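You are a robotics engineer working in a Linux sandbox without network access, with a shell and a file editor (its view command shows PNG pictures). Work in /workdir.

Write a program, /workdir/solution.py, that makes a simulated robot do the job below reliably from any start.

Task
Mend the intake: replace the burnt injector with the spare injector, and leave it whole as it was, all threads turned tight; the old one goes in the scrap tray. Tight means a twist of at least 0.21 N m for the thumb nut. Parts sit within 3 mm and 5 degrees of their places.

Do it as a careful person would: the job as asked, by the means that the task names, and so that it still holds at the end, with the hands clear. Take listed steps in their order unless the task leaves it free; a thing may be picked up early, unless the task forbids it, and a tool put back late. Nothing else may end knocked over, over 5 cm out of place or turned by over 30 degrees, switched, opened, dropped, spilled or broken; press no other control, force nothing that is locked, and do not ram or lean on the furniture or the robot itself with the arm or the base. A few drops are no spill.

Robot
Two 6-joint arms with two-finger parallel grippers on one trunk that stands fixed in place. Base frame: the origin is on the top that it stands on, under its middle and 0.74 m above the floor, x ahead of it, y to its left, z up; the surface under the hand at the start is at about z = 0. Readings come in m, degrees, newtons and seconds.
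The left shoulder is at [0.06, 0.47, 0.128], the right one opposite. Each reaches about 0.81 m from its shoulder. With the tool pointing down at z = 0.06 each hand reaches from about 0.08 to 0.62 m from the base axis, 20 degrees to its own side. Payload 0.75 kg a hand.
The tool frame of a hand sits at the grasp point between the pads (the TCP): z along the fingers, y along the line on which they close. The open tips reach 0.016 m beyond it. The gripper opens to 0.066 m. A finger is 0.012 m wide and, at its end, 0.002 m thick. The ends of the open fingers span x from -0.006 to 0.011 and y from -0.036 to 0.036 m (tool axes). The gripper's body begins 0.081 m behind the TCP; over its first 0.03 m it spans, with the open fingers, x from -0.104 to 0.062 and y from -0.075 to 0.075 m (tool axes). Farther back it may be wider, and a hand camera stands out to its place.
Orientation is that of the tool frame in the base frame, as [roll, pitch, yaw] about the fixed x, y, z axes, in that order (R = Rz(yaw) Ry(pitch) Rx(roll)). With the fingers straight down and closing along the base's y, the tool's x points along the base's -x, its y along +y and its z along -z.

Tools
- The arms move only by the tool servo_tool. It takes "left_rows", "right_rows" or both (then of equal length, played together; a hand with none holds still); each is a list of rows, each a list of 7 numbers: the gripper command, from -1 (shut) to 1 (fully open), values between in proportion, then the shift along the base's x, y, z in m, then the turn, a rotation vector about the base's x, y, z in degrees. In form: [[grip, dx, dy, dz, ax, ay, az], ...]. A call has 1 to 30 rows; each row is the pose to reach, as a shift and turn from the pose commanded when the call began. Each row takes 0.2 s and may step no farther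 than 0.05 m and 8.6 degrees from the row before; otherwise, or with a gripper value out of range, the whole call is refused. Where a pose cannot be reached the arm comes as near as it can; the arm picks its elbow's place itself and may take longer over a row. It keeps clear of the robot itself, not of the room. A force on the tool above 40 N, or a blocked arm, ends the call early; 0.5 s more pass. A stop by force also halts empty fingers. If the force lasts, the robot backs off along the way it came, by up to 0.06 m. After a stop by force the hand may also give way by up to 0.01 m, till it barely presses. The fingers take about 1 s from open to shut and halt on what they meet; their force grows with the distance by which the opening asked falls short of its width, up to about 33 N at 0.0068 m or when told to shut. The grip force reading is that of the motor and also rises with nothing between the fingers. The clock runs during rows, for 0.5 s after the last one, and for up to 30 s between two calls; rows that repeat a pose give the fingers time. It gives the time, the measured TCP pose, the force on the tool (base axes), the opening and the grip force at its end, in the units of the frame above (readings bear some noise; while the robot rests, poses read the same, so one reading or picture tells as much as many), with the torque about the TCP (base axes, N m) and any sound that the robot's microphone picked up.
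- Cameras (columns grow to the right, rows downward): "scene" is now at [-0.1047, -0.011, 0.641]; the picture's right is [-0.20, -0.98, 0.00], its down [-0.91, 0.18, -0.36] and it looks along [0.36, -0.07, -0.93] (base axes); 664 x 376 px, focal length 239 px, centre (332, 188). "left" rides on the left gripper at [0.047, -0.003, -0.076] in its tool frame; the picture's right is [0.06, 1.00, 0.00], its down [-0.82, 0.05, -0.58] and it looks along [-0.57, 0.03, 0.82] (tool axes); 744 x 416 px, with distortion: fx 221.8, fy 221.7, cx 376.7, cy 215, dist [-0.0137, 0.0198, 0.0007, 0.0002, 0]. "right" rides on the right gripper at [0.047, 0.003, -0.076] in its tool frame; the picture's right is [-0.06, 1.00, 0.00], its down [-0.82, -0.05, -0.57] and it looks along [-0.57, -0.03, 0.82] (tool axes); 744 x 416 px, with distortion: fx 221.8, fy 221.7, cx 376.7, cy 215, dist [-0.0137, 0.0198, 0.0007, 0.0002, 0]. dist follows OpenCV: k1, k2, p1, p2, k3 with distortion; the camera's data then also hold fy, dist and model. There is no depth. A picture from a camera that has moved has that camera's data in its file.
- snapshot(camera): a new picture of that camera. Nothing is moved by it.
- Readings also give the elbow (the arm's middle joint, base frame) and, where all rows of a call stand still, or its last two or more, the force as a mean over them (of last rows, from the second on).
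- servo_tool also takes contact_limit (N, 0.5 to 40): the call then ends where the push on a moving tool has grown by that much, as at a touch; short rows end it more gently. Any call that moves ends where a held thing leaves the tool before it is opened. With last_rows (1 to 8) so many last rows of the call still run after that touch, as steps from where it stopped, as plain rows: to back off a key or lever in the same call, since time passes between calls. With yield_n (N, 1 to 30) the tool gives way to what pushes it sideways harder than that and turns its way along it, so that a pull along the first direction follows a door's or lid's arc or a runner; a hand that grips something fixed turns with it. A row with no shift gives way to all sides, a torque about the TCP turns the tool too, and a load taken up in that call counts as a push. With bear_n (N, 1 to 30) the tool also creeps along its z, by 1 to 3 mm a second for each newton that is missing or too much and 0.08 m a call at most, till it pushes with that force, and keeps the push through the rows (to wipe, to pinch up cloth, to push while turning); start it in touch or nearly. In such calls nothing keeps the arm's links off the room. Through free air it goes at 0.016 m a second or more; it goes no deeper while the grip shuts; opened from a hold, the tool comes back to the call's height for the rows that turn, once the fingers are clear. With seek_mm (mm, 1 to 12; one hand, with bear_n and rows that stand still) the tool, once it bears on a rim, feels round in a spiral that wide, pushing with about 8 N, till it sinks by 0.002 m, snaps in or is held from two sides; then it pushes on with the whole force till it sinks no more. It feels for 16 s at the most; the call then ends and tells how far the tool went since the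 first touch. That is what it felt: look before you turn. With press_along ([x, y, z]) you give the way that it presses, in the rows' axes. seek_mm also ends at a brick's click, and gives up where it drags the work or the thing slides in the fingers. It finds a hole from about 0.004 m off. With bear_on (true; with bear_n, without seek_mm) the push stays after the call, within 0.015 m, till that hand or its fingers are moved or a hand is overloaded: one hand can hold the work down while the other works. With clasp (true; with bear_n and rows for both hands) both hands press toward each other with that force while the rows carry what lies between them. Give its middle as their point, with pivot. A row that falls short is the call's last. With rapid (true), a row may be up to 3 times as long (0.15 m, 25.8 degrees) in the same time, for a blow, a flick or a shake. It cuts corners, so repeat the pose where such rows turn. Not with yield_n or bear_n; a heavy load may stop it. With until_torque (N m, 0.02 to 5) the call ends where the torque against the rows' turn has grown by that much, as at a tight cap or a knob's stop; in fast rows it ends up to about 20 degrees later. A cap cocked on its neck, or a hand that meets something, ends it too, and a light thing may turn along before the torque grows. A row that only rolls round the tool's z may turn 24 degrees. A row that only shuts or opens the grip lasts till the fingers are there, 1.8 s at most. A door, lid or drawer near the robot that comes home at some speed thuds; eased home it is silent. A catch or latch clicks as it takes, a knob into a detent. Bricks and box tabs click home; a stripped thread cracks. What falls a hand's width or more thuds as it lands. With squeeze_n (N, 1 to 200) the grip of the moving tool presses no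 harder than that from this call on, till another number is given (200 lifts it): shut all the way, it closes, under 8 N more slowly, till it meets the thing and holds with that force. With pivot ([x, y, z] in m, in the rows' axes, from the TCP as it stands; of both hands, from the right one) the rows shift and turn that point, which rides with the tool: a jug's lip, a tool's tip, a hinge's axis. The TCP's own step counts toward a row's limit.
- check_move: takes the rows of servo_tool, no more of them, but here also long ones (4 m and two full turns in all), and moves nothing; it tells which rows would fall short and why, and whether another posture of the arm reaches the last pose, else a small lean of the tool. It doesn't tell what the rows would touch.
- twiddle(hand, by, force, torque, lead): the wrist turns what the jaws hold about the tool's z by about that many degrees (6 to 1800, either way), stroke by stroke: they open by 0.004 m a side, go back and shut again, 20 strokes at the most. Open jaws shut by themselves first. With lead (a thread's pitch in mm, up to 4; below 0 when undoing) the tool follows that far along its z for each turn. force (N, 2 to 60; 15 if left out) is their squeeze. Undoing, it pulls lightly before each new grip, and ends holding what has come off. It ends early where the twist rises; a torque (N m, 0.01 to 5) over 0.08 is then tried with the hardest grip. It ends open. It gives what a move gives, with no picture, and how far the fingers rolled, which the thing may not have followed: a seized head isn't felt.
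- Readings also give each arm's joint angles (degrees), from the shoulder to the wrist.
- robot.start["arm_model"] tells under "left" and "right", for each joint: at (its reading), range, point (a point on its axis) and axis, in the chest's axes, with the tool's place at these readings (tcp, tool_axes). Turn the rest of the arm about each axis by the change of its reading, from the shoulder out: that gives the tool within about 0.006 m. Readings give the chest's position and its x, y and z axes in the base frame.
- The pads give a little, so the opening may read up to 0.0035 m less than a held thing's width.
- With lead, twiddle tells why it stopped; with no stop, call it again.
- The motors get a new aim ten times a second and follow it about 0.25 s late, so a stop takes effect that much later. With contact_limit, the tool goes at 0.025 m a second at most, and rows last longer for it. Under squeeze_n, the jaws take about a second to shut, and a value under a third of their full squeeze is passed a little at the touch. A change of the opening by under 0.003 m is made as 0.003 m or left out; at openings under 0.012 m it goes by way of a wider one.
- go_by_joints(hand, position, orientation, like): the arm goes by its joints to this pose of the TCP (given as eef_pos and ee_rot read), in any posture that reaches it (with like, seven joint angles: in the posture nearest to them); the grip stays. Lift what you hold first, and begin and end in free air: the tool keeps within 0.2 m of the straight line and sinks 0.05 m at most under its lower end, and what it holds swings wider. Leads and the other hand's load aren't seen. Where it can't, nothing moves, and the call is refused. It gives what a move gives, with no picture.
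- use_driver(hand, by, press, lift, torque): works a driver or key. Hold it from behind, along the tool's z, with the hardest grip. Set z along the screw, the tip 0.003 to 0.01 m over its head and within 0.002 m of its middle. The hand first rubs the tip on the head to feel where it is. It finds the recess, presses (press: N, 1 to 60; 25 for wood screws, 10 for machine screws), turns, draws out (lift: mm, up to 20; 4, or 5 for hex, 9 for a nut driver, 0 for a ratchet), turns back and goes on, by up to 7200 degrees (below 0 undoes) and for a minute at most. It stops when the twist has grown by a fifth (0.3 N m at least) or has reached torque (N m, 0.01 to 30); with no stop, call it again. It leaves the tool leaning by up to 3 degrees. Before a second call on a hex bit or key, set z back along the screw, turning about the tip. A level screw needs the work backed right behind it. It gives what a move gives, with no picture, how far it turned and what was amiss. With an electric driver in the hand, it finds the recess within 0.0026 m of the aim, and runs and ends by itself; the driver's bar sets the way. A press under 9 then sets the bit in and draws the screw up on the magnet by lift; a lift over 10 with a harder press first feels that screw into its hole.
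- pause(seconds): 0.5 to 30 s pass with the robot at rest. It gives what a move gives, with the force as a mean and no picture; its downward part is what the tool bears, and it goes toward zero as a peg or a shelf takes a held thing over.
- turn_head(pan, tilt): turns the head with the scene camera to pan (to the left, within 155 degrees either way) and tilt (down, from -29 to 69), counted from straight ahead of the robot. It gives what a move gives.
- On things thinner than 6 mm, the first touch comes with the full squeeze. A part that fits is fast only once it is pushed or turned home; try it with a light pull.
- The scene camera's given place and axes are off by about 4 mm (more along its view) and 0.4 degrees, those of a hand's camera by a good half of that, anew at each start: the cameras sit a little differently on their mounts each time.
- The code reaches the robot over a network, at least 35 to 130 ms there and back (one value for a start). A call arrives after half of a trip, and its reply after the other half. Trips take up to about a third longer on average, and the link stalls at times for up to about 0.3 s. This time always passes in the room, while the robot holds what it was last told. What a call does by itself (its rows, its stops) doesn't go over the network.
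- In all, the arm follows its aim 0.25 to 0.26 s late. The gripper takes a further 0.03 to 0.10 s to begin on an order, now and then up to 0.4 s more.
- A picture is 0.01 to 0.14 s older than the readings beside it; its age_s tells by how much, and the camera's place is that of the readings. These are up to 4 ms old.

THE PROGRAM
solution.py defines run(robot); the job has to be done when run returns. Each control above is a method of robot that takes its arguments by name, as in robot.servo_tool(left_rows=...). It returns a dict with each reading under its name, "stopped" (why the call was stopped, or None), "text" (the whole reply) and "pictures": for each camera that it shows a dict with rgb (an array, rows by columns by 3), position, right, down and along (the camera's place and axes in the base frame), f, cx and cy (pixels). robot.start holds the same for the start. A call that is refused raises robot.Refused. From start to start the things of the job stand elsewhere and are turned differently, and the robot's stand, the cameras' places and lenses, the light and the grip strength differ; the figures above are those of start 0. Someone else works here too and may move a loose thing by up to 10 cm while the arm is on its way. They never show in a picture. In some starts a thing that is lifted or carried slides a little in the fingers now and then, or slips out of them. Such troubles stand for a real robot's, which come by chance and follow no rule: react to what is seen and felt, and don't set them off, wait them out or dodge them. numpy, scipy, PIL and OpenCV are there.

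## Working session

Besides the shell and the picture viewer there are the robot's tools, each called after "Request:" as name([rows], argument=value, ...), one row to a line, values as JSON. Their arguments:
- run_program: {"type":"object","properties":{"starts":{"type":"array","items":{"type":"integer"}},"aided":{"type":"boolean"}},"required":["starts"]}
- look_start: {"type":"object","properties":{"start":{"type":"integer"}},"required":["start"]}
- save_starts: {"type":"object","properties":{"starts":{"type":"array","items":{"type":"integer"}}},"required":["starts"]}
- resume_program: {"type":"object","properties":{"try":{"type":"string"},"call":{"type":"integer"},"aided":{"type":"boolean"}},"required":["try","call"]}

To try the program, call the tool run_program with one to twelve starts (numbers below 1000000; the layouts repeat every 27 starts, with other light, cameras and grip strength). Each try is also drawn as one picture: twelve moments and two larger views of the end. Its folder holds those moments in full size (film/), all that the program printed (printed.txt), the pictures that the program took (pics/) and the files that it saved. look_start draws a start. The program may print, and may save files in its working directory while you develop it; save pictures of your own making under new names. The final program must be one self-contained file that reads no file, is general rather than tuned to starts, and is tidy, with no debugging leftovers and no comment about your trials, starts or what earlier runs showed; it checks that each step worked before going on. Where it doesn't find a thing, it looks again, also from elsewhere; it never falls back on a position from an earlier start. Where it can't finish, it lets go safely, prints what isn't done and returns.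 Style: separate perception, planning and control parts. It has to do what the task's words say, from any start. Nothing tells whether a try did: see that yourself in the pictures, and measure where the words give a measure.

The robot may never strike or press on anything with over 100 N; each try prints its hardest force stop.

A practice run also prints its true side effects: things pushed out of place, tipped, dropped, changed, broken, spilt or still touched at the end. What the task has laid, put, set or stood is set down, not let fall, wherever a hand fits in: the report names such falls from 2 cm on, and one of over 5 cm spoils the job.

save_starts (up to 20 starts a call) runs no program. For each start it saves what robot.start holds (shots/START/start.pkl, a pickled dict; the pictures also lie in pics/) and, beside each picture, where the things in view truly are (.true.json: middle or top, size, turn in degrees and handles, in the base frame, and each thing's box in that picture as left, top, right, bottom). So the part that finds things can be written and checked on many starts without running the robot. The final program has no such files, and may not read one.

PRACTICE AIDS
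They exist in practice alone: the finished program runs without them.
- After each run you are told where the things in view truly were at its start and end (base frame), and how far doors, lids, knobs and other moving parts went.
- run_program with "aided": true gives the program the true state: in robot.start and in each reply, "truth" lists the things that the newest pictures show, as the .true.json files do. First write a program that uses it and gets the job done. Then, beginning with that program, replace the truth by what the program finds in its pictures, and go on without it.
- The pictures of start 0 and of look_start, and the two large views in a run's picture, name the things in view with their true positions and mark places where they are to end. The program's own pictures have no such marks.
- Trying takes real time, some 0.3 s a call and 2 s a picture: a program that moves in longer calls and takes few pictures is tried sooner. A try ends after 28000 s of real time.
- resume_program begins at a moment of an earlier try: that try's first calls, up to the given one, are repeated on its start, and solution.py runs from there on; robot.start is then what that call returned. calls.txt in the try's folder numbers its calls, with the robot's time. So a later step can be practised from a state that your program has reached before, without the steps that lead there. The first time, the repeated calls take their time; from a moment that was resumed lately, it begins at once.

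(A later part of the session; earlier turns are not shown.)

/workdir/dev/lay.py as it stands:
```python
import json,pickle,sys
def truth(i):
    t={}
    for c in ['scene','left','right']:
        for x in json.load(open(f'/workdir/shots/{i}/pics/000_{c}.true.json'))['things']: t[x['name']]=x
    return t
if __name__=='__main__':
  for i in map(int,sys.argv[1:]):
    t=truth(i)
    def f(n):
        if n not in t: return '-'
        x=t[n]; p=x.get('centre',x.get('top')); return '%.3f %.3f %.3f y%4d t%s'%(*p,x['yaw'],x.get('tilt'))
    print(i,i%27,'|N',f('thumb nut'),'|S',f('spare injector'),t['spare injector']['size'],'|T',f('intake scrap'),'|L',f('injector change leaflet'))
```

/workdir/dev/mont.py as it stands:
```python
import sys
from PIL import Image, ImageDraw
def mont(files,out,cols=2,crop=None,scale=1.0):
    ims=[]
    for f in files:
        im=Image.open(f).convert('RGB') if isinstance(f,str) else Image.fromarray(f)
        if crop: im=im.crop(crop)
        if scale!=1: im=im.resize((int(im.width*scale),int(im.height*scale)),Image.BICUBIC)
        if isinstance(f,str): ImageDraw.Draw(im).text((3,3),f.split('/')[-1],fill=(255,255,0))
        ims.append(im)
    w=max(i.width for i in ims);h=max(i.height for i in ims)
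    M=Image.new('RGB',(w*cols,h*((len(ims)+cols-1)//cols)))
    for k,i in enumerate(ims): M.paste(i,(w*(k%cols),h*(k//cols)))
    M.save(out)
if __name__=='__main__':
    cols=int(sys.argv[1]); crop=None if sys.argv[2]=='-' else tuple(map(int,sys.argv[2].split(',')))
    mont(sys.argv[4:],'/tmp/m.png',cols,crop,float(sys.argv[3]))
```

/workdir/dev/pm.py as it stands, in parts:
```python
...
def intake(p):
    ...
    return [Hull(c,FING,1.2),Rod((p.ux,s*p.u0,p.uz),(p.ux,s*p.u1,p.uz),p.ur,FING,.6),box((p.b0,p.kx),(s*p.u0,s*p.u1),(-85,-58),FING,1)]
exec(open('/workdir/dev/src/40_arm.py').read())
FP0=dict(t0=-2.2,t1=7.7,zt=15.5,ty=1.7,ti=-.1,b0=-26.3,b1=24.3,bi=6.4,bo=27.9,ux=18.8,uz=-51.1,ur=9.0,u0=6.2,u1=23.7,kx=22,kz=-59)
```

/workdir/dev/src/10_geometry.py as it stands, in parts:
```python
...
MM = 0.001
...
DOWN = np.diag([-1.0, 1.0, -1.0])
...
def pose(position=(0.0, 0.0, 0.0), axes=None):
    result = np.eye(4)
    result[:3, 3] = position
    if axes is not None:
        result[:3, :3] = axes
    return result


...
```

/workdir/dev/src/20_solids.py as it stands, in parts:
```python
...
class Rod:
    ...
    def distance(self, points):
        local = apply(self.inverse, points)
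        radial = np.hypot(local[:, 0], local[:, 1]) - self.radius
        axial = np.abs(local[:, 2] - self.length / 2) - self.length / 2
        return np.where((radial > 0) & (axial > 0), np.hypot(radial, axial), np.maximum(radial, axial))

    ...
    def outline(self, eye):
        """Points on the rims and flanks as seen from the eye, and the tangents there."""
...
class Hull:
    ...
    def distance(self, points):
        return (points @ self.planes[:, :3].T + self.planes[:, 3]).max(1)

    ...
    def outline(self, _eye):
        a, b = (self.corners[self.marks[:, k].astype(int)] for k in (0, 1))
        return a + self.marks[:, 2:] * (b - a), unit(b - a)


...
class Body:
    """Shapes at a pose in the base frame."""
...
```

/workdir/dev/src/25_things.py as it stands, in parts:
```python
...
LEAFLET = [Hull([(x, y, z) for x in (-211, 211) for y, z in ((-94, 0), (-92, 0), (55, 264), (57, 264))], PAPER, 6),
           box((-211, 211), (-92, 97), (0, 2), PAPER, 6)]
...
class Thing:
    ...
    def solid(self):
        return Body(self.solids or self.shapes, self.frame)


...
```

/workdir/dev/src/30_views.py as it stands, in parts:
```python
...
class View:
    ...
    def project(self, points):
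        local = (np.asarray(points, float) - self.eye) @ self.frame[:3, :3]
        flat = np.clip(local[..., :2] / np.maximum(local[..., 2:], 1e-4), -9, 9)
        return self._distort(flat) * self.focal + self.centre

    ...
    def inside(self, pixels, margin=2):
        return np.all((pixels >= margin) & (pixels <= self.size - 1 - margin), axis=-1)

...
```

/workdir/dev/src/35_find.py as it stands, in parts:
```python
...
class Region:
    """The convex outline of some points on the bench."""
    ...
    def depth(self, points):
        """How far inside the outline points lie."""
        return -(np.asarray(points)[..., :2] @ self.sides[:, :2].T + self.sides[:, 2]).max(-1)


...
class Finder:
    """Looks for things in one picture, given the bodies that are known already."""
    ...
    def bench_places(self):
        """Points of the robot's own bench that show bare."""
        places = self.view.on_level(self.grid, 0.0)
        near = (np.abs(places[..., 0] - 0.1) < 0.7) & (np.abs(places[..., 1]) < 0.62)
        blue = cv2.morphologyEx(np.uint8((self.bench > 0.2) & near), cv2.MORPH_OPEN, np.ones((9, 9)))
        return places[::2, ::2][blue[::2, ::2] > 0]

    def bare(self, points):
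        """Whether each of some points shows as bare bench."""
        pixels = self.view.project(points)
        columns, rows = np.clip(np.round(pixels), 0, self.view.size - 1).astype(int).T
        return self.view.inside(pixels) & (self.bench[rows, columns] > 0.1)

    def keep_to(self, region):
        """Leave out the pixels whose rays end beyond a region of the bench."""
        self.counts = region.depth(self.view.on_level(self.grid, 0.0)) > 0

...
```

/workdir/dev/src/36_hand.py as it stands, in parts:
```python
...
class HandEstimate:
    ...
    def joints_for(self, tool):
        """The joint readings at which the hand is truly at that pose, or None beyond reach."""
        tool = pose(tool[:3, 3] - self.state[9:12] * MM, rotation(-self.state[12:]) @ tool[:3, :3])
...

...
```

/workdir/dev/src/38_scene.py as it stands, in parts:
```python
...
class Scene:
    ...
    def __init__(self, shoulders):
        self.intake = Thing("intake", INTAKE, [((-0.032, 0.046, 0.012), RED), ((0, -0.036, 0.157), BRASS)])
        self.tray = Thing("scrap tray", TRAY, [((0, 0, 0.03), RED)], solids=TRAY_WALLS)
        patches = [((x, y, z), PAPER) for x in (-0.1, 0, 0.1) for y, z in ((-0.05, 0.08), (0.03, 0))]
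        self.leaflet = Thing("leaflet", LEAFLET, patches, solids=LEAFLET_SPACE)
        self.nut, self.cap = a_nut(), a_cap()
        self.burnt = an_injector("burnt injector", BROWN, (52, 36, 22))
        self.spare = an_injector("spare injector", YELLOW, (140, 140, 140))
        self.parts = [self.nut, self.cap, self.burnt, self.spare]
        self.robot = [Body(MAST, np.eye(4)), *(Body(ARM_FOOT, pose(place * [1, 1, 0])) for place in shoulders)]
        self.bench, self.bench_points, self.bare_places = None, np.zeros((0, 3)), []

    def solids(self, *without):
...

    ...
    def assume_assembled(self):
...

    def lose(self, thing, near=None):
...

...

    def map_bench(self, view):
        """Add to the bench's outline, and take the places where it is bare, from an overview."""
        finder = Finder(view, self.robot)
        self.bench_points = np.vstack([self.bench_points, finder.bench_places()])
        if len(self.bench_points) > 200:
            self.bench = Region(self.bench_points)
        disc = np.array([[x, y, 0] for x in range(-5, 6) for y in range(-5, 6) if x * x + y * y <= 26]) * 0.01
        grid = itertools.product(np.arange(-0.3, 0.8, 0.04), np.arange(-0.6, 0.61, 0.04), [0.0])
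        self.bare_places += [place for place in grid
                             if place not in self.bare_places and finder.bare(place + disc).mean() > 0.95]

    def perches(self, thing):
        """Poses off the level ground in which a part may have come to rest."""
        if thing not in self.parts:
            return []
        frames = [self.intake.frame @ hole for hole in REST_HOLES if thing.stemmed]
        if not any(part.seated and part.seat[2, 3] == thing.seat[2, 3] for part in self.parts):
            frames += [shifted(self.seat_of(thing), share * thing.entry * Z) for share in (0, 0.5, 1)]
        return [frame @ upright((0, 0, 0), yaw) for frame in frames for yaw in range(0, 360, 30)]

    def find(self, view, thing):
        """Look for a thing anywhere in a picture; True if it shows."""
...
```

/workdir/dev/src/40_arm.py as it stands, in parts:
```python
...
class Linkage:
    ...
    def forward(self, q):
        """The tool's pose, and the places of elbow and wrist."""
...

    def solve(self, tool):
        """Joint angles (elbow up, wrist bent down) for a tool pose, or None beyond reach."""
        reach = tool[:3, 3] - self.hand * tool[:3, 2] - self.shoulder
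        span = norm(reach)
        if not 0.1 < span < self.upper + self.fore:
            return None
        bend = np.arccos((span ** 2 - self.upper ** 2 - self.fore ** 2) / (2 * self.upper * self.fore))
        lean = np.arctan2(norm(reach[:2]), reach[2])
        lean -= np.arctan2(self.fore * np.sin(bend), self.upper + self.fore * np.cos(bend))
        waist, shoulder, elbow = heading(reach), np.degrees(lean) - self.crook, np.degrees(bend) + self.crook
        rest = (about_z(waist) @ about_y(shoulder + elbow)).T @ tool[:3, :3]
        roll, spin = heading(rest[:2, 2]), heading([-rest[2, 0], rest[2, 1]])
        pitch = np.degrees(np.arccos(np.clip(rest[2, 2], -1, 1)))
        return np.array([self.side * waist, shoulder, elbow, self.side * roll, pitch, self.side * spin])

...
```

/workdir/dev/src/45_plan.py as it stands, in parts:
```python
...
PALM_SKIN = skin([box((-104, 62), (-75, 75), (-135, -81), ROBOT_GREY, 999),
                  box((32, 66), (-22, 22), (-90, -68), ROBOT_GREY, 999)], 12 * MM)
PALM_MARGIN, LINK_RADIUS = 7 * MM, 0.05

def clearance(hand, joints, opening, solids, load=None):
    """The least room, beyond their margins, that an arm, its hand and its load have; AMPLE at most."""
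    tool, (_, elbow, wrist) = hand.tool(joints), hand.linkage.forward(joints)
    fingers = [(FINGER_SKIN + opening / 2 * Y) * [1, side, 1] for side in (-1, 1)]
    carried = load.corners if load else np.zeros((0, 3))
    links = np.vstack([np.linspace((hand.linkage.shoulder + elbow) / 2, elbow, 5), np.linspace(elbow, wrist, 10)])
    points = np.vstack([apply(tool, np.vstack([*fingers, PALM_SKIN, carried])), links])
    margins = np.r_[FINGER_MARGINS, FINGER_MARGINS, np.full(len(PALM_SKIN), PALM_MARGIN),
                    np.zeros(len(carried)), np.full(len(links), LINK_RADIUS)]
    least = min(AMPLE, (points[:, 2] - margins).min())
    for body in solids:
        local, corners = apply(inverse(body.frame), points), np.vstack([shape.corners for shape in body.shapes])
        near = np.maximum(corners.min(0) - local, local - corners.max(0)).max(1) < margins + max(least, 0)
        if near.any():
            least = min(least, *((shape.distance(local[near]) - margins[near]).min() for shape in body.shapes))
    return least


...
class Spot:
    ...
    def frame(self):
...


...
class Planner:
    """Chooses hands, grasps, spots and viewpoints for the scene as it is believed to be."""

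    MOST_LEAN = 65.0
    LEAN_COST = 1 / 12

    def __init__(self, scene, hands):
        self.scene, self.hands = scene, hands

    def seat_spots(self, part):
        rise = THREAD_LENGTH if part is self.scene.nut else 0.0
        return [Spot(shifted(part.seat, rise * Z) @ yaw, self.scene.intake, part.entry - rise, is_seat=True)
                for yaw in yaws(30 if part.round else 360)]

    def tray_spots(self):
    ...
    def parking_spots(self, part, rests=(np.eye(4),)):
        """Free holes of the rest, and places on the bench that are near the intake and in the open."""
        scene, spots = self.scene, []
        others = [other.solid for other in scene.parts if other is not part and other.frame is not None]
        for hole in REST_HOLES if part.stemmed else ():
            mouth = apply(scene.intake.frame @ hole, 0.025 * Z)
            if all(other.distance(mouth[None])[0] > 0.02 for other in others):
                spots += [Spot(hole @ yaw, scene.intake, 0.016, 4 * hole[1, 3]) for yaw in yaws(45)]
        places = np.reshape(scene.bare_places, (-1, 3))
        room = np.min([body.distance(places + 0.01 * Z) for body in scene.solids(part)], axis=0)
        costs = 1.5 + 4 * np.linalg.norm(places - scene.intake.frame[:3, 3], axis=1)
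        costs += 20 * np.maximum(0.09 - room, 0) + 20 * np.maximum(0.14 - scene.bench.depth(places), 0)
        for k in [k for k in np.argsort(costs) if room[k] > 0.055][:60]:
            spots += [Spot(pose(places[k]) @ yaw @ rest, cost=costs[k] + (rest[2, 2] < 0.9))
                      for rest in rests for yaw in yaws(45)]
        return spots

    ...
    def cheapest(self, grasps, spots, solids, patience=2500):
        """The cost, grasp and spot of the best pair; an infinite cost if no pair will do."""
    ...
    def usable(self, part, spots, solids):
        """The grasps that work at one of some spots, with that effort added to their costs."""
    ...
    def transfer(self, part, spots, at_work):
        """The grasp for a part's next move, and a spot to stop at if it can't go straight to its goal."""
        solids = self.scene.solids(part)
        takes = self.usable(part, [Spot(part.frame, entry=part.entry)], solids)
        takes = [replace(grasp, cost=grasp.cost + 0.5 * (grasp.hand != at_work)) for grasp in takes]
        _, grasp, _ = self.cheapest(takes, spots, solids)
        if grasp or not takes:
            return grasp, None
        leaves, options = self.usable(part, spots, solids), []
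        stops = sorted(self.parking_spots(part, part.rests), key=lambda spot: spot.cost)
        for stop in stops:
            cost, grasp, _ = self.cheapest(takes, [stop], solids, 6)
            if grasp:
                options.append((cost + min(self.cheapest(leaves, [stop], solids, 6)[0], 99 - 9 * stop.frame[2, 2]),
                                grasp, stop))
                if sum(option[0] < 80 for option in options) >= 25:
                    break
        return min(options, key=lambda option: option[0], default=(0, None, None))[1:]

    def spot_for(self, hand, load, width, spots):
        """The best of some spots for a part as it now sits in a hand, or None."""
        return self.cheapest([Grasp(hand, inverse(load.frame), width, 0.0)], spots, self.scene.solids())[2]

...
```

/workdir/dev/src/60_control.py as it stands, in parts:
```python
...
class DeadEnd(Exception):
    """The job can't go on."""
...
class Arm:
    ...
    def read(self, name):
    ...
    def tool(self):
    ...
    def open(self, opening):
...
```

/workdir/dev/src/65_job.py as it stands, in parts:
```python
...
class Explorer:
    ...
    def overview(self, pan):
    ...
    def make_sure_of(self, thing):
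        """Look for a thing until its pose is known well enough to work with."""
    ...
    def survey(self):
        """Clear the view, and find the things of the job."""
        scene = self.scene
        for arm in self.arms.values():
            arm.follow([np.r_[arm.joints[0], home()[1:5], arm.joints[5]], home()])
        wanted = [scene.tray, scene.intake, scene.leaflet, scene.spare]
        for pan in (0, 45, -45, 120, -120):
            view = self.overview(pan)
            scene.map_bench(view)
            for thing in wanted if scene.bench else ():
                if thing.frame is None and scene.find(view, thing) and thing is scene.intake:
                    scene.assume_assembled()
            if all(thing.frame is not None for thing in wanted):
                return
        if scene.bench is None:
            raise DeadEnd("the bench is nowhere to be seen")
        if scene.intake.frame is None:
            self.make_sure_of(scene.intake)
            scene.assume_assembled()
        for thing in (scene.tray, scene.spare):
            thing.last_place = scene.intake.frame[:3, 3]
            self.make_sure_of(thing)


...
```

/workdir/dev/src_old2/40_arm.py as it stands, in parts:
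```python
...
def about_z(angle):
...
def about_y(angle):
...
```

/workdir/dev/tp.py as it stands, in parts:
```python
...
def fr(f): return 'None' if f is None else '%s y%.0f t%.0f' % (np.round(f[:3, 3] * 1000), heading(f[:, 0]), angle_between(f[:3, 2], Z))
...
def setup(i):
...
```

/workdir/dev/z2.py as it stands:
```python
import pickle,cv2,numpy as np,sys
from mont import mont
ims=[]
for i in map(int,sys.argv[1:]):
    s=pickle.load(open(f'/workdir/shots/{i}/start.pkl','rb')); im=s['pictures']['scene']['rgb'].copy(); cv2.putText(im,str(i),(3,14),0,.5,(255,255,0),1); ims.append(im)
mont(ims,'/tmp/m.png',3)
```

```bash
            r = f(**k); STATE['n'] += 1; STATE['t'] = r.get('time_s', STATE['t'])
            for t in r.get('truth', []): STATE['truth'][t['name']] = t
            if r.get('stopped'): P('  STOP', r['stopped'][:90])
            extra = [l for l in r.get('text', '').split('\n') if 'sound' in l or 'heard' in l or 'short' in l]
            if extra: P('  TEXT', extra)
            return r
        return call
MISCHIEF = None
_run = run
def run(robot):
    try: _run(Spy(robot))
    except Exception: traceback.print_exc(file=__import__('sys').stdout)
    finally:
        pickle.dump(LOG, open('log.pkl', 'wb')); P('cpu %.0f s, looks %d' % (time.process_time() - STATE['t0'], len(LOG)))
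EOF
cat > b.sh <<'EOF'
cd /workdir/dev; cat src/[1-6]*.py dbg.py $1 > ../solution.py; python3 -c "import ast;ast.parse(open('../solution.py').read())"
EOF
cat > tp.py <<'EOF'
import sys,pickle,time,glob,os
for f in sorted(glob.glob('/workdir/dev/src/[1-6]*.py')): exec(open(f).read())
from lay import truth
np.set_printoptions(suppress=True,precision=2,linewidth=200)
def fr(f): return 'None' if f is None else '%s y%.0f t%.0f' % (np.round(f[:3, 3] * 1000), heading(f[:, 0]), angle_between(f[:3, 2], Z))
class R: pass
def setup(i):
    r=R(); r.start=pickle.load(open(f'/workdir/shots/{i}/start.pkl','rb')); t=truth(i); m=Mechanic(r); sc=m.scene; v=View(r.start['pictures']['scene'])
    sc.map_bench(v)
    n=t['thumb nut']; sc.intake.frame=upright([*n['centre'][:2],0],n['yaw']+90)@pose((0,.036,0)); T=t['intake scrap']; L=t.get('injector change leaflet'); S=t['spare injector']
    sc.assume_assembled(); sc.tray.frame=upright([*T['top'][:2],0],T['yaw'])
    if L: sc.leaflet.frame=upright([*L['centre'][:2],0],L['yaw'])
    else: sc.find(v,sc.leaflet)
    if S['tilt']>45: sc.find(v,sc.spare)
    else: sc.spare.frame=upright([*S['centre'][:2],S['centre'][2]-.034],S['yaw']+90)@pose((.007,0,0))
    return m
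def move(m,part,spots,state):
    pl,sc=m.planner,m.scene
    for k in range(4):
        t0=time.time(); g,stop=pl.transfer(part,spots(),state.get('hand'))
        if g is None: print('   ',part.name,'IMPOSSIBLE'); return
        hand=pl.hands[g.hand]; q0=state['q'] if state.get('hand')==g.hand else home()
        q1=hand.joints_for(backed(part.frame@g.frame,HOVER)); r1=route(hand,q0,q1,g.width+FINGER_ROOM,sc.solids(),None)
        q2=hand.joints_for(shifted(part.frame@g.frame,(part.entry+LIFT)*Z)); l0=lean(part.frame@g.frame); y0=heading(-(part.frame@g.frame)[:,0])
        sc.lose(part); load=Body(part.shapes,inverse(g.frame)); s=pl.spot_for(g.hand,load,g.width,[stop] if stop else spots())
        q3=hand.joints_for(shifted(s.frame@g.frame,(s.entry+LIFT)*Z)); r2=route(hand,q2,q3,g.width,sc.solids(),load)
        top=lambda r:'NOROUTE' if r is None else '%d/%.0f'%(len(r),1000*max(hand.tool(q)[2,3] for q in r))
        print('    %-15s %-5s w%.0f lean %2.0f yaw %4.0f -> %s lean %2.0f %s routes %s %s %.1fs'%(part.name,g.hand,g.width*1000,l0,y0,fr(s.frame),lean(s.frame@g.frame),'STOP' if stop else '',top(r1),top(r2),time.time()-t0),flush=True)
        part.frame=s.frame; state.update(hand=g.hand,q=hand.joints_for(backed(s.frame@g.frame,.04)))
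        if not stop: return
if __name__=='__main__':
  for i in map(int,sys.argv[1:]):
    m=setup(i); sc,pl=m.scene,m.planner; s=pl.strokes(); print(i,fr(sc.intake.frame),s,len(sc.bare_places)); st={}
    move(m,sc.nut,lambda:pl.parking_spots(sc.nut),st); move(m,sc.cap,lambda:pl.parking_spots(sc.cap),st); move(m,sc.burnt,pl.tray_spots,st)
    for p in (sc.spare,sc.cap,sc.nut): move(m,p,lambda:pl.seat_spots(p),st)
EOF
export OMP_NUM_THREADS=1 OPENBLAS_NUM_THREADS=1; python3 tp.py 0 2 3 5
```

```text
0 [120.  50.   0.] y0 t0 Strokes(hand='left', low=np.int64(-160), high=np.int64(160)) 195
    thumb nut       left  w28 lean  0 yaw  150 -> [120. 240.   4.] y135 t0 lean  0  routes 3/369 3/195 3.4s
    fuel cap        left  w22 lean  0 yaw  -90 -> [260. 360.   0.] y-45 t0 lean  0  routes 3/198 3/181 0.5s
    burnt injector  right w20 lean  0 yaw   -0 -> [ 122. -172.    4.] y-54 t0 lean  0  routes 3/369 3/206 1.1s
    spare injector  left  w20 lean  0 yaw  134 -> [120.  50.  66.] y0 t0 lean  0  routes 3/369 3/165 1.1s
    fuel cap        left  w22 lean  0 yaw -135 -> [120.  50. 121.] y0 t0 lean  0  routes 3/163 3/181 0.8s
    thumb nut       left  w28 lean  0 yaw  -75 -> [120.  14. 134.] y0 t0 lean  0  routes 3/183 3/195 2.1s
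2 [120. -50.   0.] y0 t0 Strokes(hand='right', low=np.int64(-160), high=np.int64(160)) 240
    thumb nut       right w28 lean  0 yaw -150 -> [ 180. -200.    0.] y90 t0 lean  0  routes 3/369 3/195 1.1s
    fuel cap        right w22 lean  0 yaw   90 -> [ 180. -320.    0.] y0 t0 lean  0  routes 3/198 3/181 0.5s
    burnt injector  right w20 lean  0 yaw   -0 -> [  24. -244.    4.] y-21 t0 lean  0  routes 3/178 3/206 1.7s
    spare injector  left  w20 lean  0 yaw   62 -> [120. -50.  66.] y0 t0 lean  0  routes 3/369 3/165 1.4s
    fuel cap        right w22 lean  0 yaw   90 -> [120. -50. 121.] y0 t0 lean  0  routes 3/369 3/181 0.3s
    thumb nut       right w28 lean  0 yaw  120 -> [120. -86. 134.] y0 t0 lean  0  routes 3/183 3/195 1.1s
3 [380.  50.   0.] y180 t0 Strokes(hand='left', low=np.int64(-160), high=np.int64(160)) 218
    thumb nut       left  w28 lean  0 yaw  180 -> [220. 280.   0.] y180 t0 lean  0  routes 3/369 3/205 1.2s
    fuel cap        left  w22 lean  0 yaw  -90 -> [100. 280.   0.] y90 t0 lean  0  routes 3/200 5/369 2.3s
    burnt injector  left  w20 lean  0 yaw  180 -> [392. 319.   4.] y98 t0 lean  0  routes 3/237 3/206 1.4s
    spare injector  right w12 lean 30 yaw   27 -> [380.  50.  66.] y180 t0 lean 30  routes 3/369 3/180 0.5s
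    fuel cap        left  w22 lean  0 yaw  180 -> [380.  50. 121.] y180 t0 lean  0  routes 3/369 5/369 2.2s
    thumb nut       left  w28 lean  0 yaw  180 -> [380.  86. 134.] y180 t0 lean  0  routes 3/215 3/217 2.8s
5 [ 380. -150.    0.] y180 t0 None 122
    thumb nut       right w28 lean 15 yaw   60 -> [ 380. -400.    4.] y135 t0 lean 15  routes 3/369 3/195 1.8s
    fuel cap        right w22 lean 15 yaw   90 -> [ 460. -320.    0.] y90 t0 lean 15  routes 3/196 3/181 0.7s
    burnt injector  left  w12 lean 60 yaw   90 -> [404. 162.   4.] y161 t0 lean 60  routes 3/369 3/238 2.1s
    spare injector  right w20 lean 15 yaw    9 -> [ 380. -150.   66.] y180 t0 lean 15  routes 3/369 3/165 1.5s
    fuel cap        right w22 lean 15 yaw    0 -> [ 380. -150.  121.] y180 t0 lean 15  routes 3/162 3/181 1.1s
    thumb nut       right w28 lean 15 yaw   15 -> [ 380. -114.  134.] y180 t0 lean 15  routes 3/182 3/195 2.5s
```

```bash
cd /workdir/dev; cat > z4.py <<'EOF'
exec(open('tp.py').read().split("if __name__")[0])
m=setup(5); sc,pl=m.scene,m.planner; print(fr(sc.leaflet.frame))
for h in ('right','left'):
  hand=pl.hands[h]
  for nm,p in (('nut',[.38,-.114,.162]),('nuth',[.38,-.114,.217]),('cap',[.38,-.15,.143]),('inj',[.38,-.15,.123]),('spare',[.346,-.319,.057])):
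    q=hand.joints_for(pose(p,DOWN))
    if q is None: continue
    T,e,w=hand.linkage.forward(q); B=Body(LEAFLET[:1],sc.leaflet.frame)
    print(h,nm,q,e,w,'upper',B.distance(np.linspace(hand.linkage.shoulder,e,11))*1000,'fore',B.distance(np.linspace(e,w,6))*1000)
EOF
python3 z4.py; python3 z2.py 5 32 3
```

```text
[ 194. -148.    0.] y87 t0
right nut [48.05 24.6  68.12  0.   87.28 48.05] [ 0.18 -0.34  0.38] [ 0.38 -0.11  0.36] upper [119.07 103.65  89.72  75.8   61.87  47.95  34.02  37.58  62.38  87.18 111.98] fore [111.98 130.51 161.92 193.33 224.73 256.14]
right nuth [48.05 25.23 56.58  0.   98.19 48.05] [ 0.18 -0.33  0.37] [ 0.38 -0.11  0.42] upper [119.07 103.44  89.3   75.16  61.03  46.89  32.75  36.19  60.79  85.39 109.99] fore [109.99 136.33 173.04 209.75 246.46 283.18]
right cap [45.   19.54 79.69  0.   80.77 45.  ] [ 0.17 -0.36  0.39] [ 0.38 -0.15  0.34] upper [119.07 105.94  94.32  82.69  71.06  59.43  47.81  47.97  74.25 100.53 126.81] fore [126.81 129.32 159.1  188.88 218.66 248.44]
right inj [45.   20.3  82.41  0.   77.29 45.  ] [ 0.17 -0.36  0.39] [ 0.38 -0.15  0.32] upper [119.07 105.69  93.8   81.92  70.03  58.15  46.26  46.5   72.57  98.65 124.72] fore [124.72 128.15 155.77 183.38 211.   238.61]
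right spare [ 27.83   2.93 121.1    0.    55.98  27.83] [ 0.13 -0.44  0.42] [ 0.35 -0.32  0.26] upper [119.07 113.74 109.9  106.07 102.24  98.4   94.57  90.73 101.26 130.92 160.57] fore [160.57 127.   122.26 142.94 163.63 184.31]
```

View /tmp/m.png

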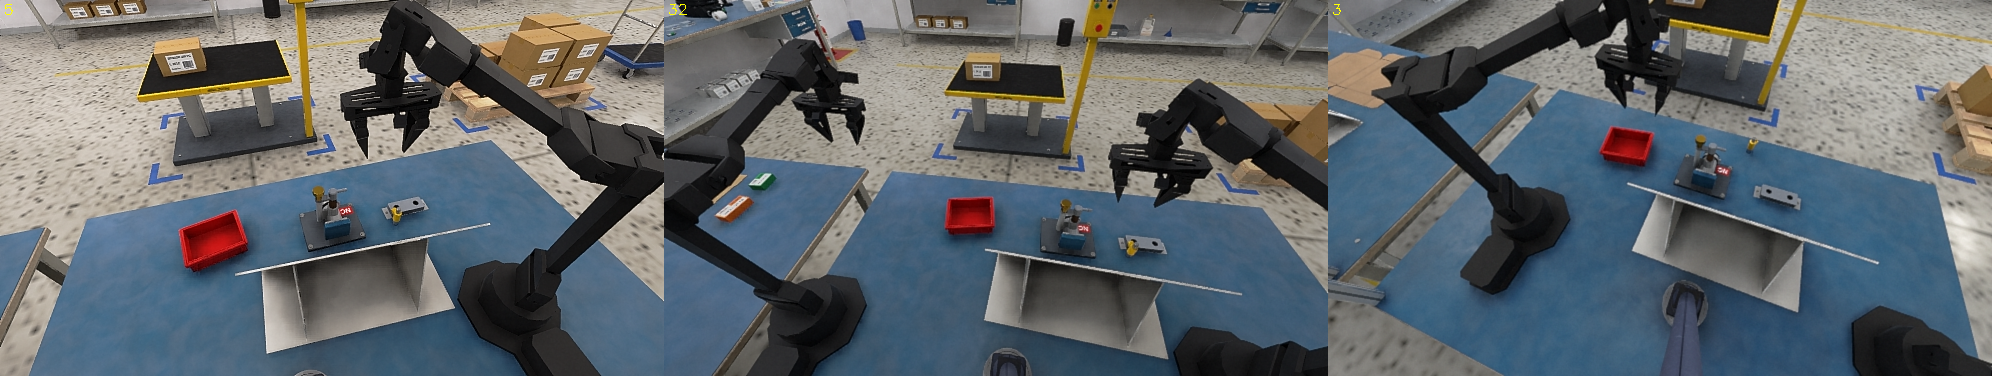

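```bash
cd /workdir/dev; cat > ed.py <<'EOF'
def sub(f,a,b,n=1):
    f='/workdir/dev/src/'+f; s=open(f).read(); assert a in s,(f,a); open(f,'w').write(s.replace(a,b,n))
def cut(f,a,b,new):
    f='/workdir/dev/src/'+f; s=open(f).read(); i=s.index(a); j=s.index(b,i) if b else len(s); open(f,'w').write(s[:i]+new+s[j:])
EOF
python3 - <<'EOF'
from ed import *
sub('40_arm.py','''    def solve(self, tool):''','''    def spheres(self, q):
        """Middles and radii that cover the links; the upper arm runs straight, then crooks to the elbow."""
        _, elbow, wrist = self.forward(q)
        crook = self.shoulder + self.upper * (about_z(self.side * q[0]) @ about_y(q[1]))[:, 2]
        middles = np.vstack([np.linspace(self.shoulder, crook, 16)[6:], np.linspace(elbow, wrist, 10)])
        return middles, np.r_[np.linspace(0.033, 0.04, 10), np.full(10, 0.05)]

    def solve(self, tool):''')
sub('45_plan.py','PALM_MARGIN, LINK_RADIUS = 7 * MM, 0.05','PALM_MARGIN = 7 * MM')
sub('45_plan.py','tool, (_, elbow, wrist) = hand.tool(joints), hand.linkage.forward(joints)','tool, (links, radii) = hand.tool(joints), hand.linkage.spheres(joints)')
sub('45_plan.py','''    links = np.vstack([np.linspace((hand.linkage.shoulder + elbow) / 2, elbow, 5), np.linspace(elbow, wrist, 10)])
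''','')
sub('45_plan.py','''np.full(len(PALM_SKIN), PALM_MARGIN),
                    np.zeros(len(carried)), np.full(len(links), LINK_RADIUS)]''','''np.full(len(PALM_SKIN), PALM_MARGIN), np.zeros(len(carried)), radii]''')
cut('45_plan.py','        _, grasp, _ = self.cheapest(takes, spots, solids)','    def spot_for','''        cost, grasp, _ = self.cheapest(takes, spots, solids)
        options = [(cost, grasp, None)]
        if takes and cost > self.AWKWARD + min(spot.cost for spot in spots):
            leaves = self.usable(part, spots, solids)
            for stop in sorted(self.parking_spots(part, part.rests), key=lambda spot: spot.cost):
                cost, grasp, _ = self.cheapest(takes, [stop], solids, 6)
                if grasp:
                    onward = self.cheapest(leaves, [stop], solids, 6)[0]
                    options.append((cost + min(onward, 99 - 9 * stop.frame[2, 2]) - 1.5 * stop.cost, grasp, stop))
                    if sum(option[0] < 80 for option in options) > 40:
                        break
        return min(options, key=lambda option: option[0])[1:]

''')
sub('45_plan.py','''    LEAN_COST = 1 / 12
''','''    LEAN_COST = 1 / 12
    AWKWARD = 6.0
''')
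sub('45_plan.py','''        for k in [k for k''','''        if scene.leaflet.frame is not None:
            ways = np.linspace(scene.intake.frame[:3, 3], places, 12) + 0.1 * Z
            costs += 40 * np.maximum(0.08 - scene.leaflet.solid.distance(ways.reshape(-1, 3)), 0).reshape(12, -1).mean(0)
        for k in [k for k''')
sub('45_plan.py','scene.bare_places','scene.free_places')
cut('38_scene.py','    def map_bench','    def perches','''    def map_bench(self, view):
        """Add what an overview shows of the bench to its outline."""
        self.bench_points = np.vstack([self.bench_points, Finder(view, self.robot).bench_places()])
        if len(self.bench_points) > 200:
            self.bench = Region(self.bench_points)

    def map_free_places(self, view):
        """Note the places of the bench that show bare, but for what known things hide."""
        finder = Finder(view, self.solids())
        disc = np.array([[x, y, 0] for x in range(-5, 6) for y in range(-5, 6) if x * x + y * y <= 26]) * 0.01
        grid = np.array(list(itertools.product(np.arange(-0.3, 0.8, 0.04), np.arange(-0.6, 0.61, 0.04), [0.0])))
        self.free_places = [place for place in grid[self.bench.depth(grid) > 0.06]
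                            if finder.unclaimed(place + disc).mean() > 0.9]

''')
sub('38_scene.py','self.bare_places = None','self.free_places = None')
cut('35_find.py','    def bare(self','    def keep_to','''    def unclaimed(self, points):
        """Whether each of some points is in view with nothing unknown on it."""
        pixels = self.view.project(points)
        columns, rows = np.clip(np.round(pixels), 0, self.view.size - 1).astype(int).T
        return self.view.inside(pixels) & ((self.bench > 0.1) | np.isfinite(self.depth))[rows, columns]

''')
cut('65_job.py','        wanted = [scene.tray','# =====','''        wanted, views = [scene.tray, scene.intake, scene.leaflet, scene.spare], []
        for pan in (0, 45, -45, 120, -120):
            views.append(self.overview(pan))
            scene.map_bench(views[-1])
            for thing in wanted if scene.bench else ():
                if thing.frame is None and scene.find(views[-1], thing) and thing is scene.intake:
                    scene.assume_assembled()
            if all(thing.frame is not None for thing in wanted):
                break
        if scene.bench is None:
            raise DeadEnd("the bench is nowhere to be seen")
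        if scene.intake.frame is None:
            self.make_sure_of(scene.intake)
            scene.assume_assembled()
        for thing in (scene.tray, scene.spare):
            if thing.frame is None:
                scene.lose(thing, near=scene.intake.frame[:3, 3])
                self.make_sure_of(thing)
        scene.map_free_places(views[0])


''')
EOF
sed -i 's/len(sc.bare_places)/len(sc.free_places)/; s/^    return m$/    sc.map_free_places(v); return m/' tp.py
export OMP_NUM_THREADS=1 OPENBLAS_NUM_THREADS=1; (python3 tp.py 3 5 8 10 13 > /tmp/a.txt 2>&1 & python3 tp.py 16 17 18 23 24 6 > /tmp/b.txt 2>&1; wait); cat /tmp/a.txt /tmp/b.txt
```

```text
3 [380.  50.   0.] y180 t0 Strokes(hand='left', low=np.int64(-160), high=np.int64(160)) 388
    thumb nut       left  w28 lean  0 yaw  180 -> [220. 320.   0.] y0 t0 lean  0  routes 3/369 3/195 0.7s
    fuel cap        left  w22 lean  0 yaw  -90 -> [260. 240.   0.] y-45 t0 lean  0  routes 3/198 3/181 0.7s
    burnt injector  left  w20 lean  0 yaw  180 -> [392. 319.   4.] y98 t0 lean  0  routes 3/178 3/206 1.1s
    spare injector  right w12 lean 30 yaw   27 -> [380.  50.  66.] y180 t0 lean 30  routes 3/369 3/180 2.7s
    fuel cap        left  w22 lean  0 yaw   45 -> [380.  50. 121.] y180 t0 lean  0  routes 3/369 3/181 0.4s
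    thumb nut       left  w28 lean  0 yaw   -0 -> [380.  86. 134.] y180 t0 lean  0  routes 3/183 3/195 1.4s
5 [ 380. -150.    0.] y180 t0 Strokes(hand='right', low=np.int64(-160), high=np.int64(160)) 260
    thumb nut       right w28 lean  0 yaw  -60 -> [ 380. -400.    4.] y135 t0 lean  0  routes 3/369 3/195 2.6s
    fuel cap        right w22 lean  0 yaw   90 -> [ 460. -320.    0.] y-135 t0 lean  0  routes 3/198 3/181 0.7s
    burnt injector  left  w12 lean 60 yaw   90 -> [404. 162.   4.] y161 t0 lean 60  routes 3/369 3/238 11.2s
    spare injector  right w20 lean  0 yaw    9 -> [ 380. -150.   66.] y180 t0 lean  0  routes 3/369 3/165 1.2s
    fuel cap        right w22 lean  0 yaw  -45 -> [ 380. -150.  121.] y180 t0 lean  0  routes 3/163 3/181 0.7s
    thumb nut       right w28 lean  0 yaw -105 -> [ 380. -114.  134.] y180 t0 lean  0  routes 3/183 3/195 2.9s
8 [120.   0.   0.] y0 t0 Strokes(hand='right', low=np.int64(-160), high=np.int64(160)) 469
    thumb nut       left  w28 lean  0 yaw  150 -> [120. 190.   4.] y-135 t0 lean  0  routes 3/369 3/195 3.0s
    fuel cap        left  w22 lean  0 yaw  -90 -> [ 20. 160.   0.] y-90 t0 lean  0  routes 3/198 3/267 1.0s
    burnt injector  right w20 lean  0 yaw   -0 -> [  63. -166.    4.] y-19 t0 lean  0  routes 3/369 3/206 1.8s
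    spare injector  left  w20 lean  0 yaw  137 -> [120.   0.  66.] y0 t0 lean  0  routes 3/369 3/249 1.9s
    fuel cap        left  w22 lean  0 yaw  180 -> [120.   0. 121.] y0 t0 lean  0  routes 3/277 3/285 1.4s
    thumb nut       left  w28 lean  0 yaw   15 -> [120. -36. 134.] y0 t0 lean  0  routes 3/183 3/195 2.3s
10 [ 30. 100.   0.] y180 t0 Strokes(hand='left', low=np.int64(-48), high=np.int64(160)) 239
    thumb nut       left  w28 lean  0 yaw  -60 -> [-20. 280.   0.] y45 t0 lean  0  routes 3/369 3/195 1.3s
    fuel cap        left  w22 lean 30 yaw  -90 -> [140. -80.   0.] y180 t0 lean 30  routes 3/191 3/181 0.4s
    burnt injector  left  w12 lean  0 yaw  -30 -> [118. 255.   4.] y87 t0 lean  0  routes 3/193 3/221 1.0s
    spare injector  left  w12 lean  0 yaw  -27 -> [ 30. 100.  66.] y180 t0 lean  0  routes 3/127 3/289 1.4s
    fuel cap        left  w22 lean 30 yaw  -90 -> [ 30. 100. 121.] y180 t0 lean 30  routes 3/320 3/181 0.6s
    thumb nut       left  w28 lean  0 yaw  135 -> [ 30. 136. 134.] y-150 t0 lean  0  routes 3/178 3/195 1.0s
13 [ 30. 100.   0.] y180 t0 Strokes(hand='left', low=np.int64(-48), high=np.int64(160)) 224
    thumb nut       left  w28 lean  0 yaw -150 -> [-60. 280.   0.] y-45 t0 lean  0  routes 3/369 3/195 2.1s
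    fuel cap        left  w22 lean 30 yaw  -90 -> [140. -80.   0.] y180 t0 lean 30  routes 3/191 3/181 0.8s
    burnt injector  left  w12 lean  0 yaw  150 -> [111. 254.   4.] y74 t0 lean  0  routes 3/332 3/221 2.7s
    spare injector  left  w12 lean  0 yaw   -3 -> [ 30. 100.  66.] y180 t0 lean  0  routes 3/127 3/314 1.7s
    fuel cap        left  w22 lean 30 yaw  -90 -> [ 30. 100. 121.] y180 t0 lean 30  routes 3/320 3/181 0.6s
    thumb nut       left  w28 lean  0 yaw  -45 -> [ 30. 136. 134.] y180 t0 lean  0  routes 3/178 3/195 0.8s
16 [120. -50.   0.] y0 t0 Strokes(hand='right', low=np.int64(-160), high=np.int64(160)) 487
    thumb nut       right w28 lean  0 yaw -150 -> [ 220. -240.    0.] y135 t0 lean  0  routes 3/369 3/195 4.7s
    fuel cap        right w22 lean  0 yaw   90 -> [ 140. -200.    0.] y-45 t0 lean  0  routes 3/198 3/181 0.7s
    burnt injector  right w20 lean  0 yaw   -0 -> [  20. -238.    4.] y-32 t0 lean  0  routes 3/178 3/206 1.9s
    spare injector  right w20 lean  0 yaw   26 -> [120. -50.  66.] y0 t0 lean  0  routes 3/151 3/165 1.6s
    fuel cap        right w22 lean  0 yaw   45 -> [120. -50. 121.] y0 t0 lean  0  routes 3/177 3/181 0.9s
    thumb nut       right w28 lean  0 yaw  135 -> [120. -86. 134.] y0 t0 lean  0  routes 3/183 3/195 1.0s
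17 [120.  50.   0.] y0 t0 Strokes(hand='left', low=np.int64(-160), high=np.int64(160)) 429
    thumb nut       left  w28 lean  0 yaw  150 -> [120. 240.   4.] y90 t0 lean  0  routes 3/369 3/195 3.1s
    fuel cap        left  w22 lean  0 yaw  -90 -> [220. 200.   0.] y-45 t0 lean  0  routes 3/198 3/181 0.7s
    burnt injector  right w20 lean  0 yaw   -0 -> [ 114. -141.    4.] y-50 t0 lean  0  routes 3/369 3/206 1.8s
    spare injector  left  w20 lean  0 yaw  -62 -> [120.  50.  66.] y0 t0 lean  0  routes 3/369 3/165 1.4s
    fuel cap        left  w22 lean  0 yaw -135 -> [120.  50. 121.] y0 t0 lean  0  routes 3/163 3/181 0.9s
    thumb nut       left  w28 lean  0 yaw -120 -> [120.  14. 134.] y0 t0 lean  0  routes 3/183 3/195 2.7s
18 [120.  50.   0.] y0 t0 Strokes(hand='left', low=np.int64(-160), high=np.int64(160)) 472
    thumb nut       left  w28 lean  0 yaw  150 -> [120. 240.   4.] y135 t0 lean  0  routes 3/369 3/195 2.9s
    fuel cap        left  w22 lean  0 yaw  -90 -> [ 20. 240.   0.] y0 t0 lean  0  routes 3/198 3/181 0.5s
    burnt injector  right w20 lean  0 yaw   -0 -> [  52. -163.    4.] y-31 t0 lean  0  routes 3/369 3/206 2.0s
    spare injector  left  w20 lean  0 yaw   49 -> [120.  50.  66.] y0 t0 lean  0  routes 3/369 3/165 1.0s
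    fuel cap        left  w22 lean  0 yaw  -90 -> [120.  50. 121.] y0 t0 lean  0  routes 3/163 3/181 0.5s
    thumb nut       left  w28 lean  0 yaw  165 -> [120.  14. 134.] y120 t0 lean  0  routes 3/183 3/195 2.1s
23 [120. 100.   0.] y0 t0 Strokes(hand='left', low=np.int64(-160), high=np.int64(160)) 469
    thumb nut       left  w28 lean  0 yaw   -0 -> [120. 290.   4.] y-135 t0 lean  0  routes 3/369 3/195 2.3s
    fuel cap        left  w22 lean  0 yaw  -90 -> [260. 280.   0.] y-45 t0 lean  0  routes 3/198 3/181 0.5s
    burnt injector  left  w20 lean 15 yaw   -0 -> [  30. -151.    4.] y-85 t0 lean 15  routes 3/176 3/206 4.3s
    spare injector  left  w12 lean 30 yaw  138 -> [260. 440.   0.] y-90 t0 lean 60 STOP routes 3/119 3/113 3.0s
    spare injector  left  w20 lean  0 yaw  -90 -> [120. 100.  66.] y0 t0 lean  0  routes 3/112 3/165 0.7s
    fuel cap        left  w22 lean  0 yaw -135 -> [120. 100. 121.] y0 t0 lean  0  routes 3/163 3/181 0.5s
    thumb nut       left  w28 lean  0 yaw -135 -> [120.  64. 134.] y0 t0 lean  0  routes 3/183 3/195 1.6s
24 [120. -50.   0.] y0 t0 Strokes(hand='right', low=np.int64(-160), high=np.int64(160)) 427
    thumb nut       right w28 lean  0 yaw   30 -> [ 180. -240.    0.] y0 t0 lean  0  routes 3/369 3/195 1.4s
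    fuel cap        right w22 lean  0 yaw   90 -> [260. -80.   0.] y0 t0 lean  0  routes 3/198 3/181 0.4s
    burnt injector  right w20 lean  0 yaw   -0 -> [  23. -224.    4.] y-15 t0 lean  0  routes 3/178 3/206 1.7s
    spare injector  left  w20 lean  0 yaw  -19 -> [120. -50.  66.] y0 t0 lean  0  routes 3/369 3/165 1.8s
    fuel cap        right w22 lean  0 yaw   90 -> [120. -50. 121.] y0 t0 lean  0  routes 3/369 3/181 0.4s
    thumb nut       right w28 lean  0 yaw   -0 -> [120. -86. 134.] y0 t0 lean  0  routes 3/183 3/195 1.1s
6 [120. -50.   0.] y0 t0 Strokes(hand='right', low=np.int64(-160), high=np.int64(160)) 486
    thumb nut       right w28 lean  0 yaw  150 -> [ 180. -280.    0.] y-45 t0 lean  0  routes 3/369 3/195 1.5s
    fuel cap        right w22 lean  0 yaw   90 -> [ 180. -200.    0.] y90 t0 lean  0  routes 3/198 3/181 0.8s
    burnt injector  right w20 lean  0 yaw   -0 -> [  45. -216.    4.] y-18 t0 lean  0  routes 3/178 3/206 2.2s
    spare injector  left  w20 lean  0 yaw  -78 -> [120. -50.  66.] y0 t0 lean  0  routes 3/369 3/165 1.8s
    fuel cap        right w22 lean  0 yaw  180 -> [120. -50. 121.] y0 t0 lean  0  routes 3/369 3/181 0.7s
    thumb nut       right w28 lean  0 yaw  -15 -> [120. -86. 134.] y0 t0 lean  0  routes 3/183 3/195 1.1s
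```

```bash
cd /workdir/dev; sh b.sh; wc -l ../solution.py
```

```text
2108 ../solution.py
```

Request:
run_program(starts=[0], aided=true)

```text
start 0: the program ran to its end; ended at 1126 s after 847 calls; force stops 0; side effects: none; picture: runs/020_start0/film.png
truly, at the start (base frame, m): spare injector middle [0.078, 0.173, 0.034], turned 44.0 degrees; fuel cap middle [0.12, 0.045, 0.133], turned -90.0 degrees; thumb nut middle [0.12, 0.014, 0.143], turned -90.0 degrees; burnt injector middle [0.113, 0.05, 0.1], turned -90.0 degrees; intake scrap top [0.122, -0.172, 0.004], turned -54.0 degrees; injector change leaflet middle [0.347, 0.034, 0.133], turned -90.0 degrees
truly, at the end (base frame, m): spare injector middle [0.113, 0.05, 0.1], turned -90.0 degrees; fuel cap middle [0.119, 0.045, 0.133], turned -89.0 degrees; thumb nut middle [0.12, 0.014, 0.143], turned 111.0 degrees; burnt injector middle [0.119, -0.166, 0.038], turned -143.0 degrees; intake scrap top [0.122, -0.172, 0.004], turned -54.0 degrees
6 0.59/764 True [ 0.1 -0.4 -0.2] [0.1 0.1 0. ]
[775 1007]   track thumb nut True [117.6  12.5 132.8] y-150.1 t0.0 0.74/74 TRUE [120.  14. 149.] y121.0 t0
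[777 1009]   look#167 0.57/658 True [-0.4 -0.4 -0.4] [-0.1  0.  -0. ]
[777 1009]   track thumb nut True [117.5  12.3 133.2] y-150.1 t0.0 0.81/76 TRUE [120.  14. 149.] y121.0 t0
[778 1011]   shut True 26.4 19.1 [117.4  12.5 164.6]
[781 1018]   turn False j7 -159 rise 4.3 F [ 0.5 -0.6  5.6] Tz 0.08 TRUE [120.  14. 149.] y163.0 t0
[783 1020]   free False
[787 1025]   look#168 0.57/648 True [-0.   0.1  0. ] [ 0.  -0.   0.2]
[790 1029]   shut True 27.0 18.9 [117.4  12.1 167.5]
[792 1034]   turn False j7 -159 rise 3.4 F [ 0.1 -3.3 -0.1] Tz 0.09 TRUE [120.  14. 148.] y-157.0 t0
[796 1040]   look#169 0.59/673 True [-0.2 -0.1  0.2] [-0.   0.1  0.1]
[799 1044]   shut True 27.0 18.3 [117.6  13.6 163.3]
[801 1049]   turn False j7 -159 rise 2.5 F [-0.2 -6.1 -0.5] Tz 0.12 TRUE [120.  14. 147.] y-117.0 t0
[805 1054]   look#170 0.56/675 True [ 0.1 -0.2 -0.2] [-0.1  0.   0.3]
[808 1058]   shut True 26.4 18.4 [118.   14.3 161.7]
[810 1064]   turn False j7 -159 rise 1.6 F [-1.3 -0.5  3. ] Tz 0.13 TRUE [120.  14. 146.] y-76.0 t0
[814 1069]   look#171 0.55/642 True [ 0.  -0.7  0. ] [-0.1  0.  -0.2]
[816 1073]   shut True 27.0 19.1 [117.6  12.7 165.7]
[818 1078]   turn False j7 -159 rise 0.8 F [-0.3  3.1 -2.9] Tz 0.09 TRUE [120.  14. 145.] y-37.0 t0
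[822 1083]   look#172 0.57/689 True [0.1 0.3 0.1] [0.1 0.1 0.2]
[824 1086]   shut True 26.8 19.5 [117.6  12.9 162.4]
[826 1092]   turn False j7 -159 rise 0.0 F [-2.2  0.9  2.1] Tz 0.06 TRUE [120.  14. 144.] y4.0 t0
[830 1097]   look#173 0.53/648 True [-0.1 -0.1  0. ] [-0.   0.1  0.1]
[832 1100]   shut True 26.4 18.3 [117.4  11.9 161.7]
[834 1105]   STOP stopped in row 6 (left hand): the torque grew by the amount asked; the commanded pose is n
[834 1105]   turn True j7 -99 rise 0.0 F [0.2 0.8 0.1] Tz -0.28 TRUE [120.  14. 143.] y111.0 t0
[838 1109]   look#174 0.55/545 True [0.2 0.4 0.8] [ 0.1  0.2 -0. ]
[841 1113]   shut True 26.4 25.6 [117.6  11.9 163.1]
[842 1115]   STOP stopped in row 4 (left hand): the torque grew by the amount asked; the commanded pose is n
[842 1115]   turn True j7 -4 rise 0.0 F [ 0.2 -0.6  0.7] Tz -0.2 TRUE [120.  14. 143.] y111.0 t0
[845 1118]   look#175 0.57/543 True [ 0.7 -0.   0.1] [ 0.2  0.1 -0.2]
[845 1118]   track thumb nut True [117.4  12.6 128.4] y-0.1 t0.1 0.81/75 TRUE [120.  14. 143.] y111.0 t0
The intake is mended.
[847 1126] cpu 175 s, looks 176
```

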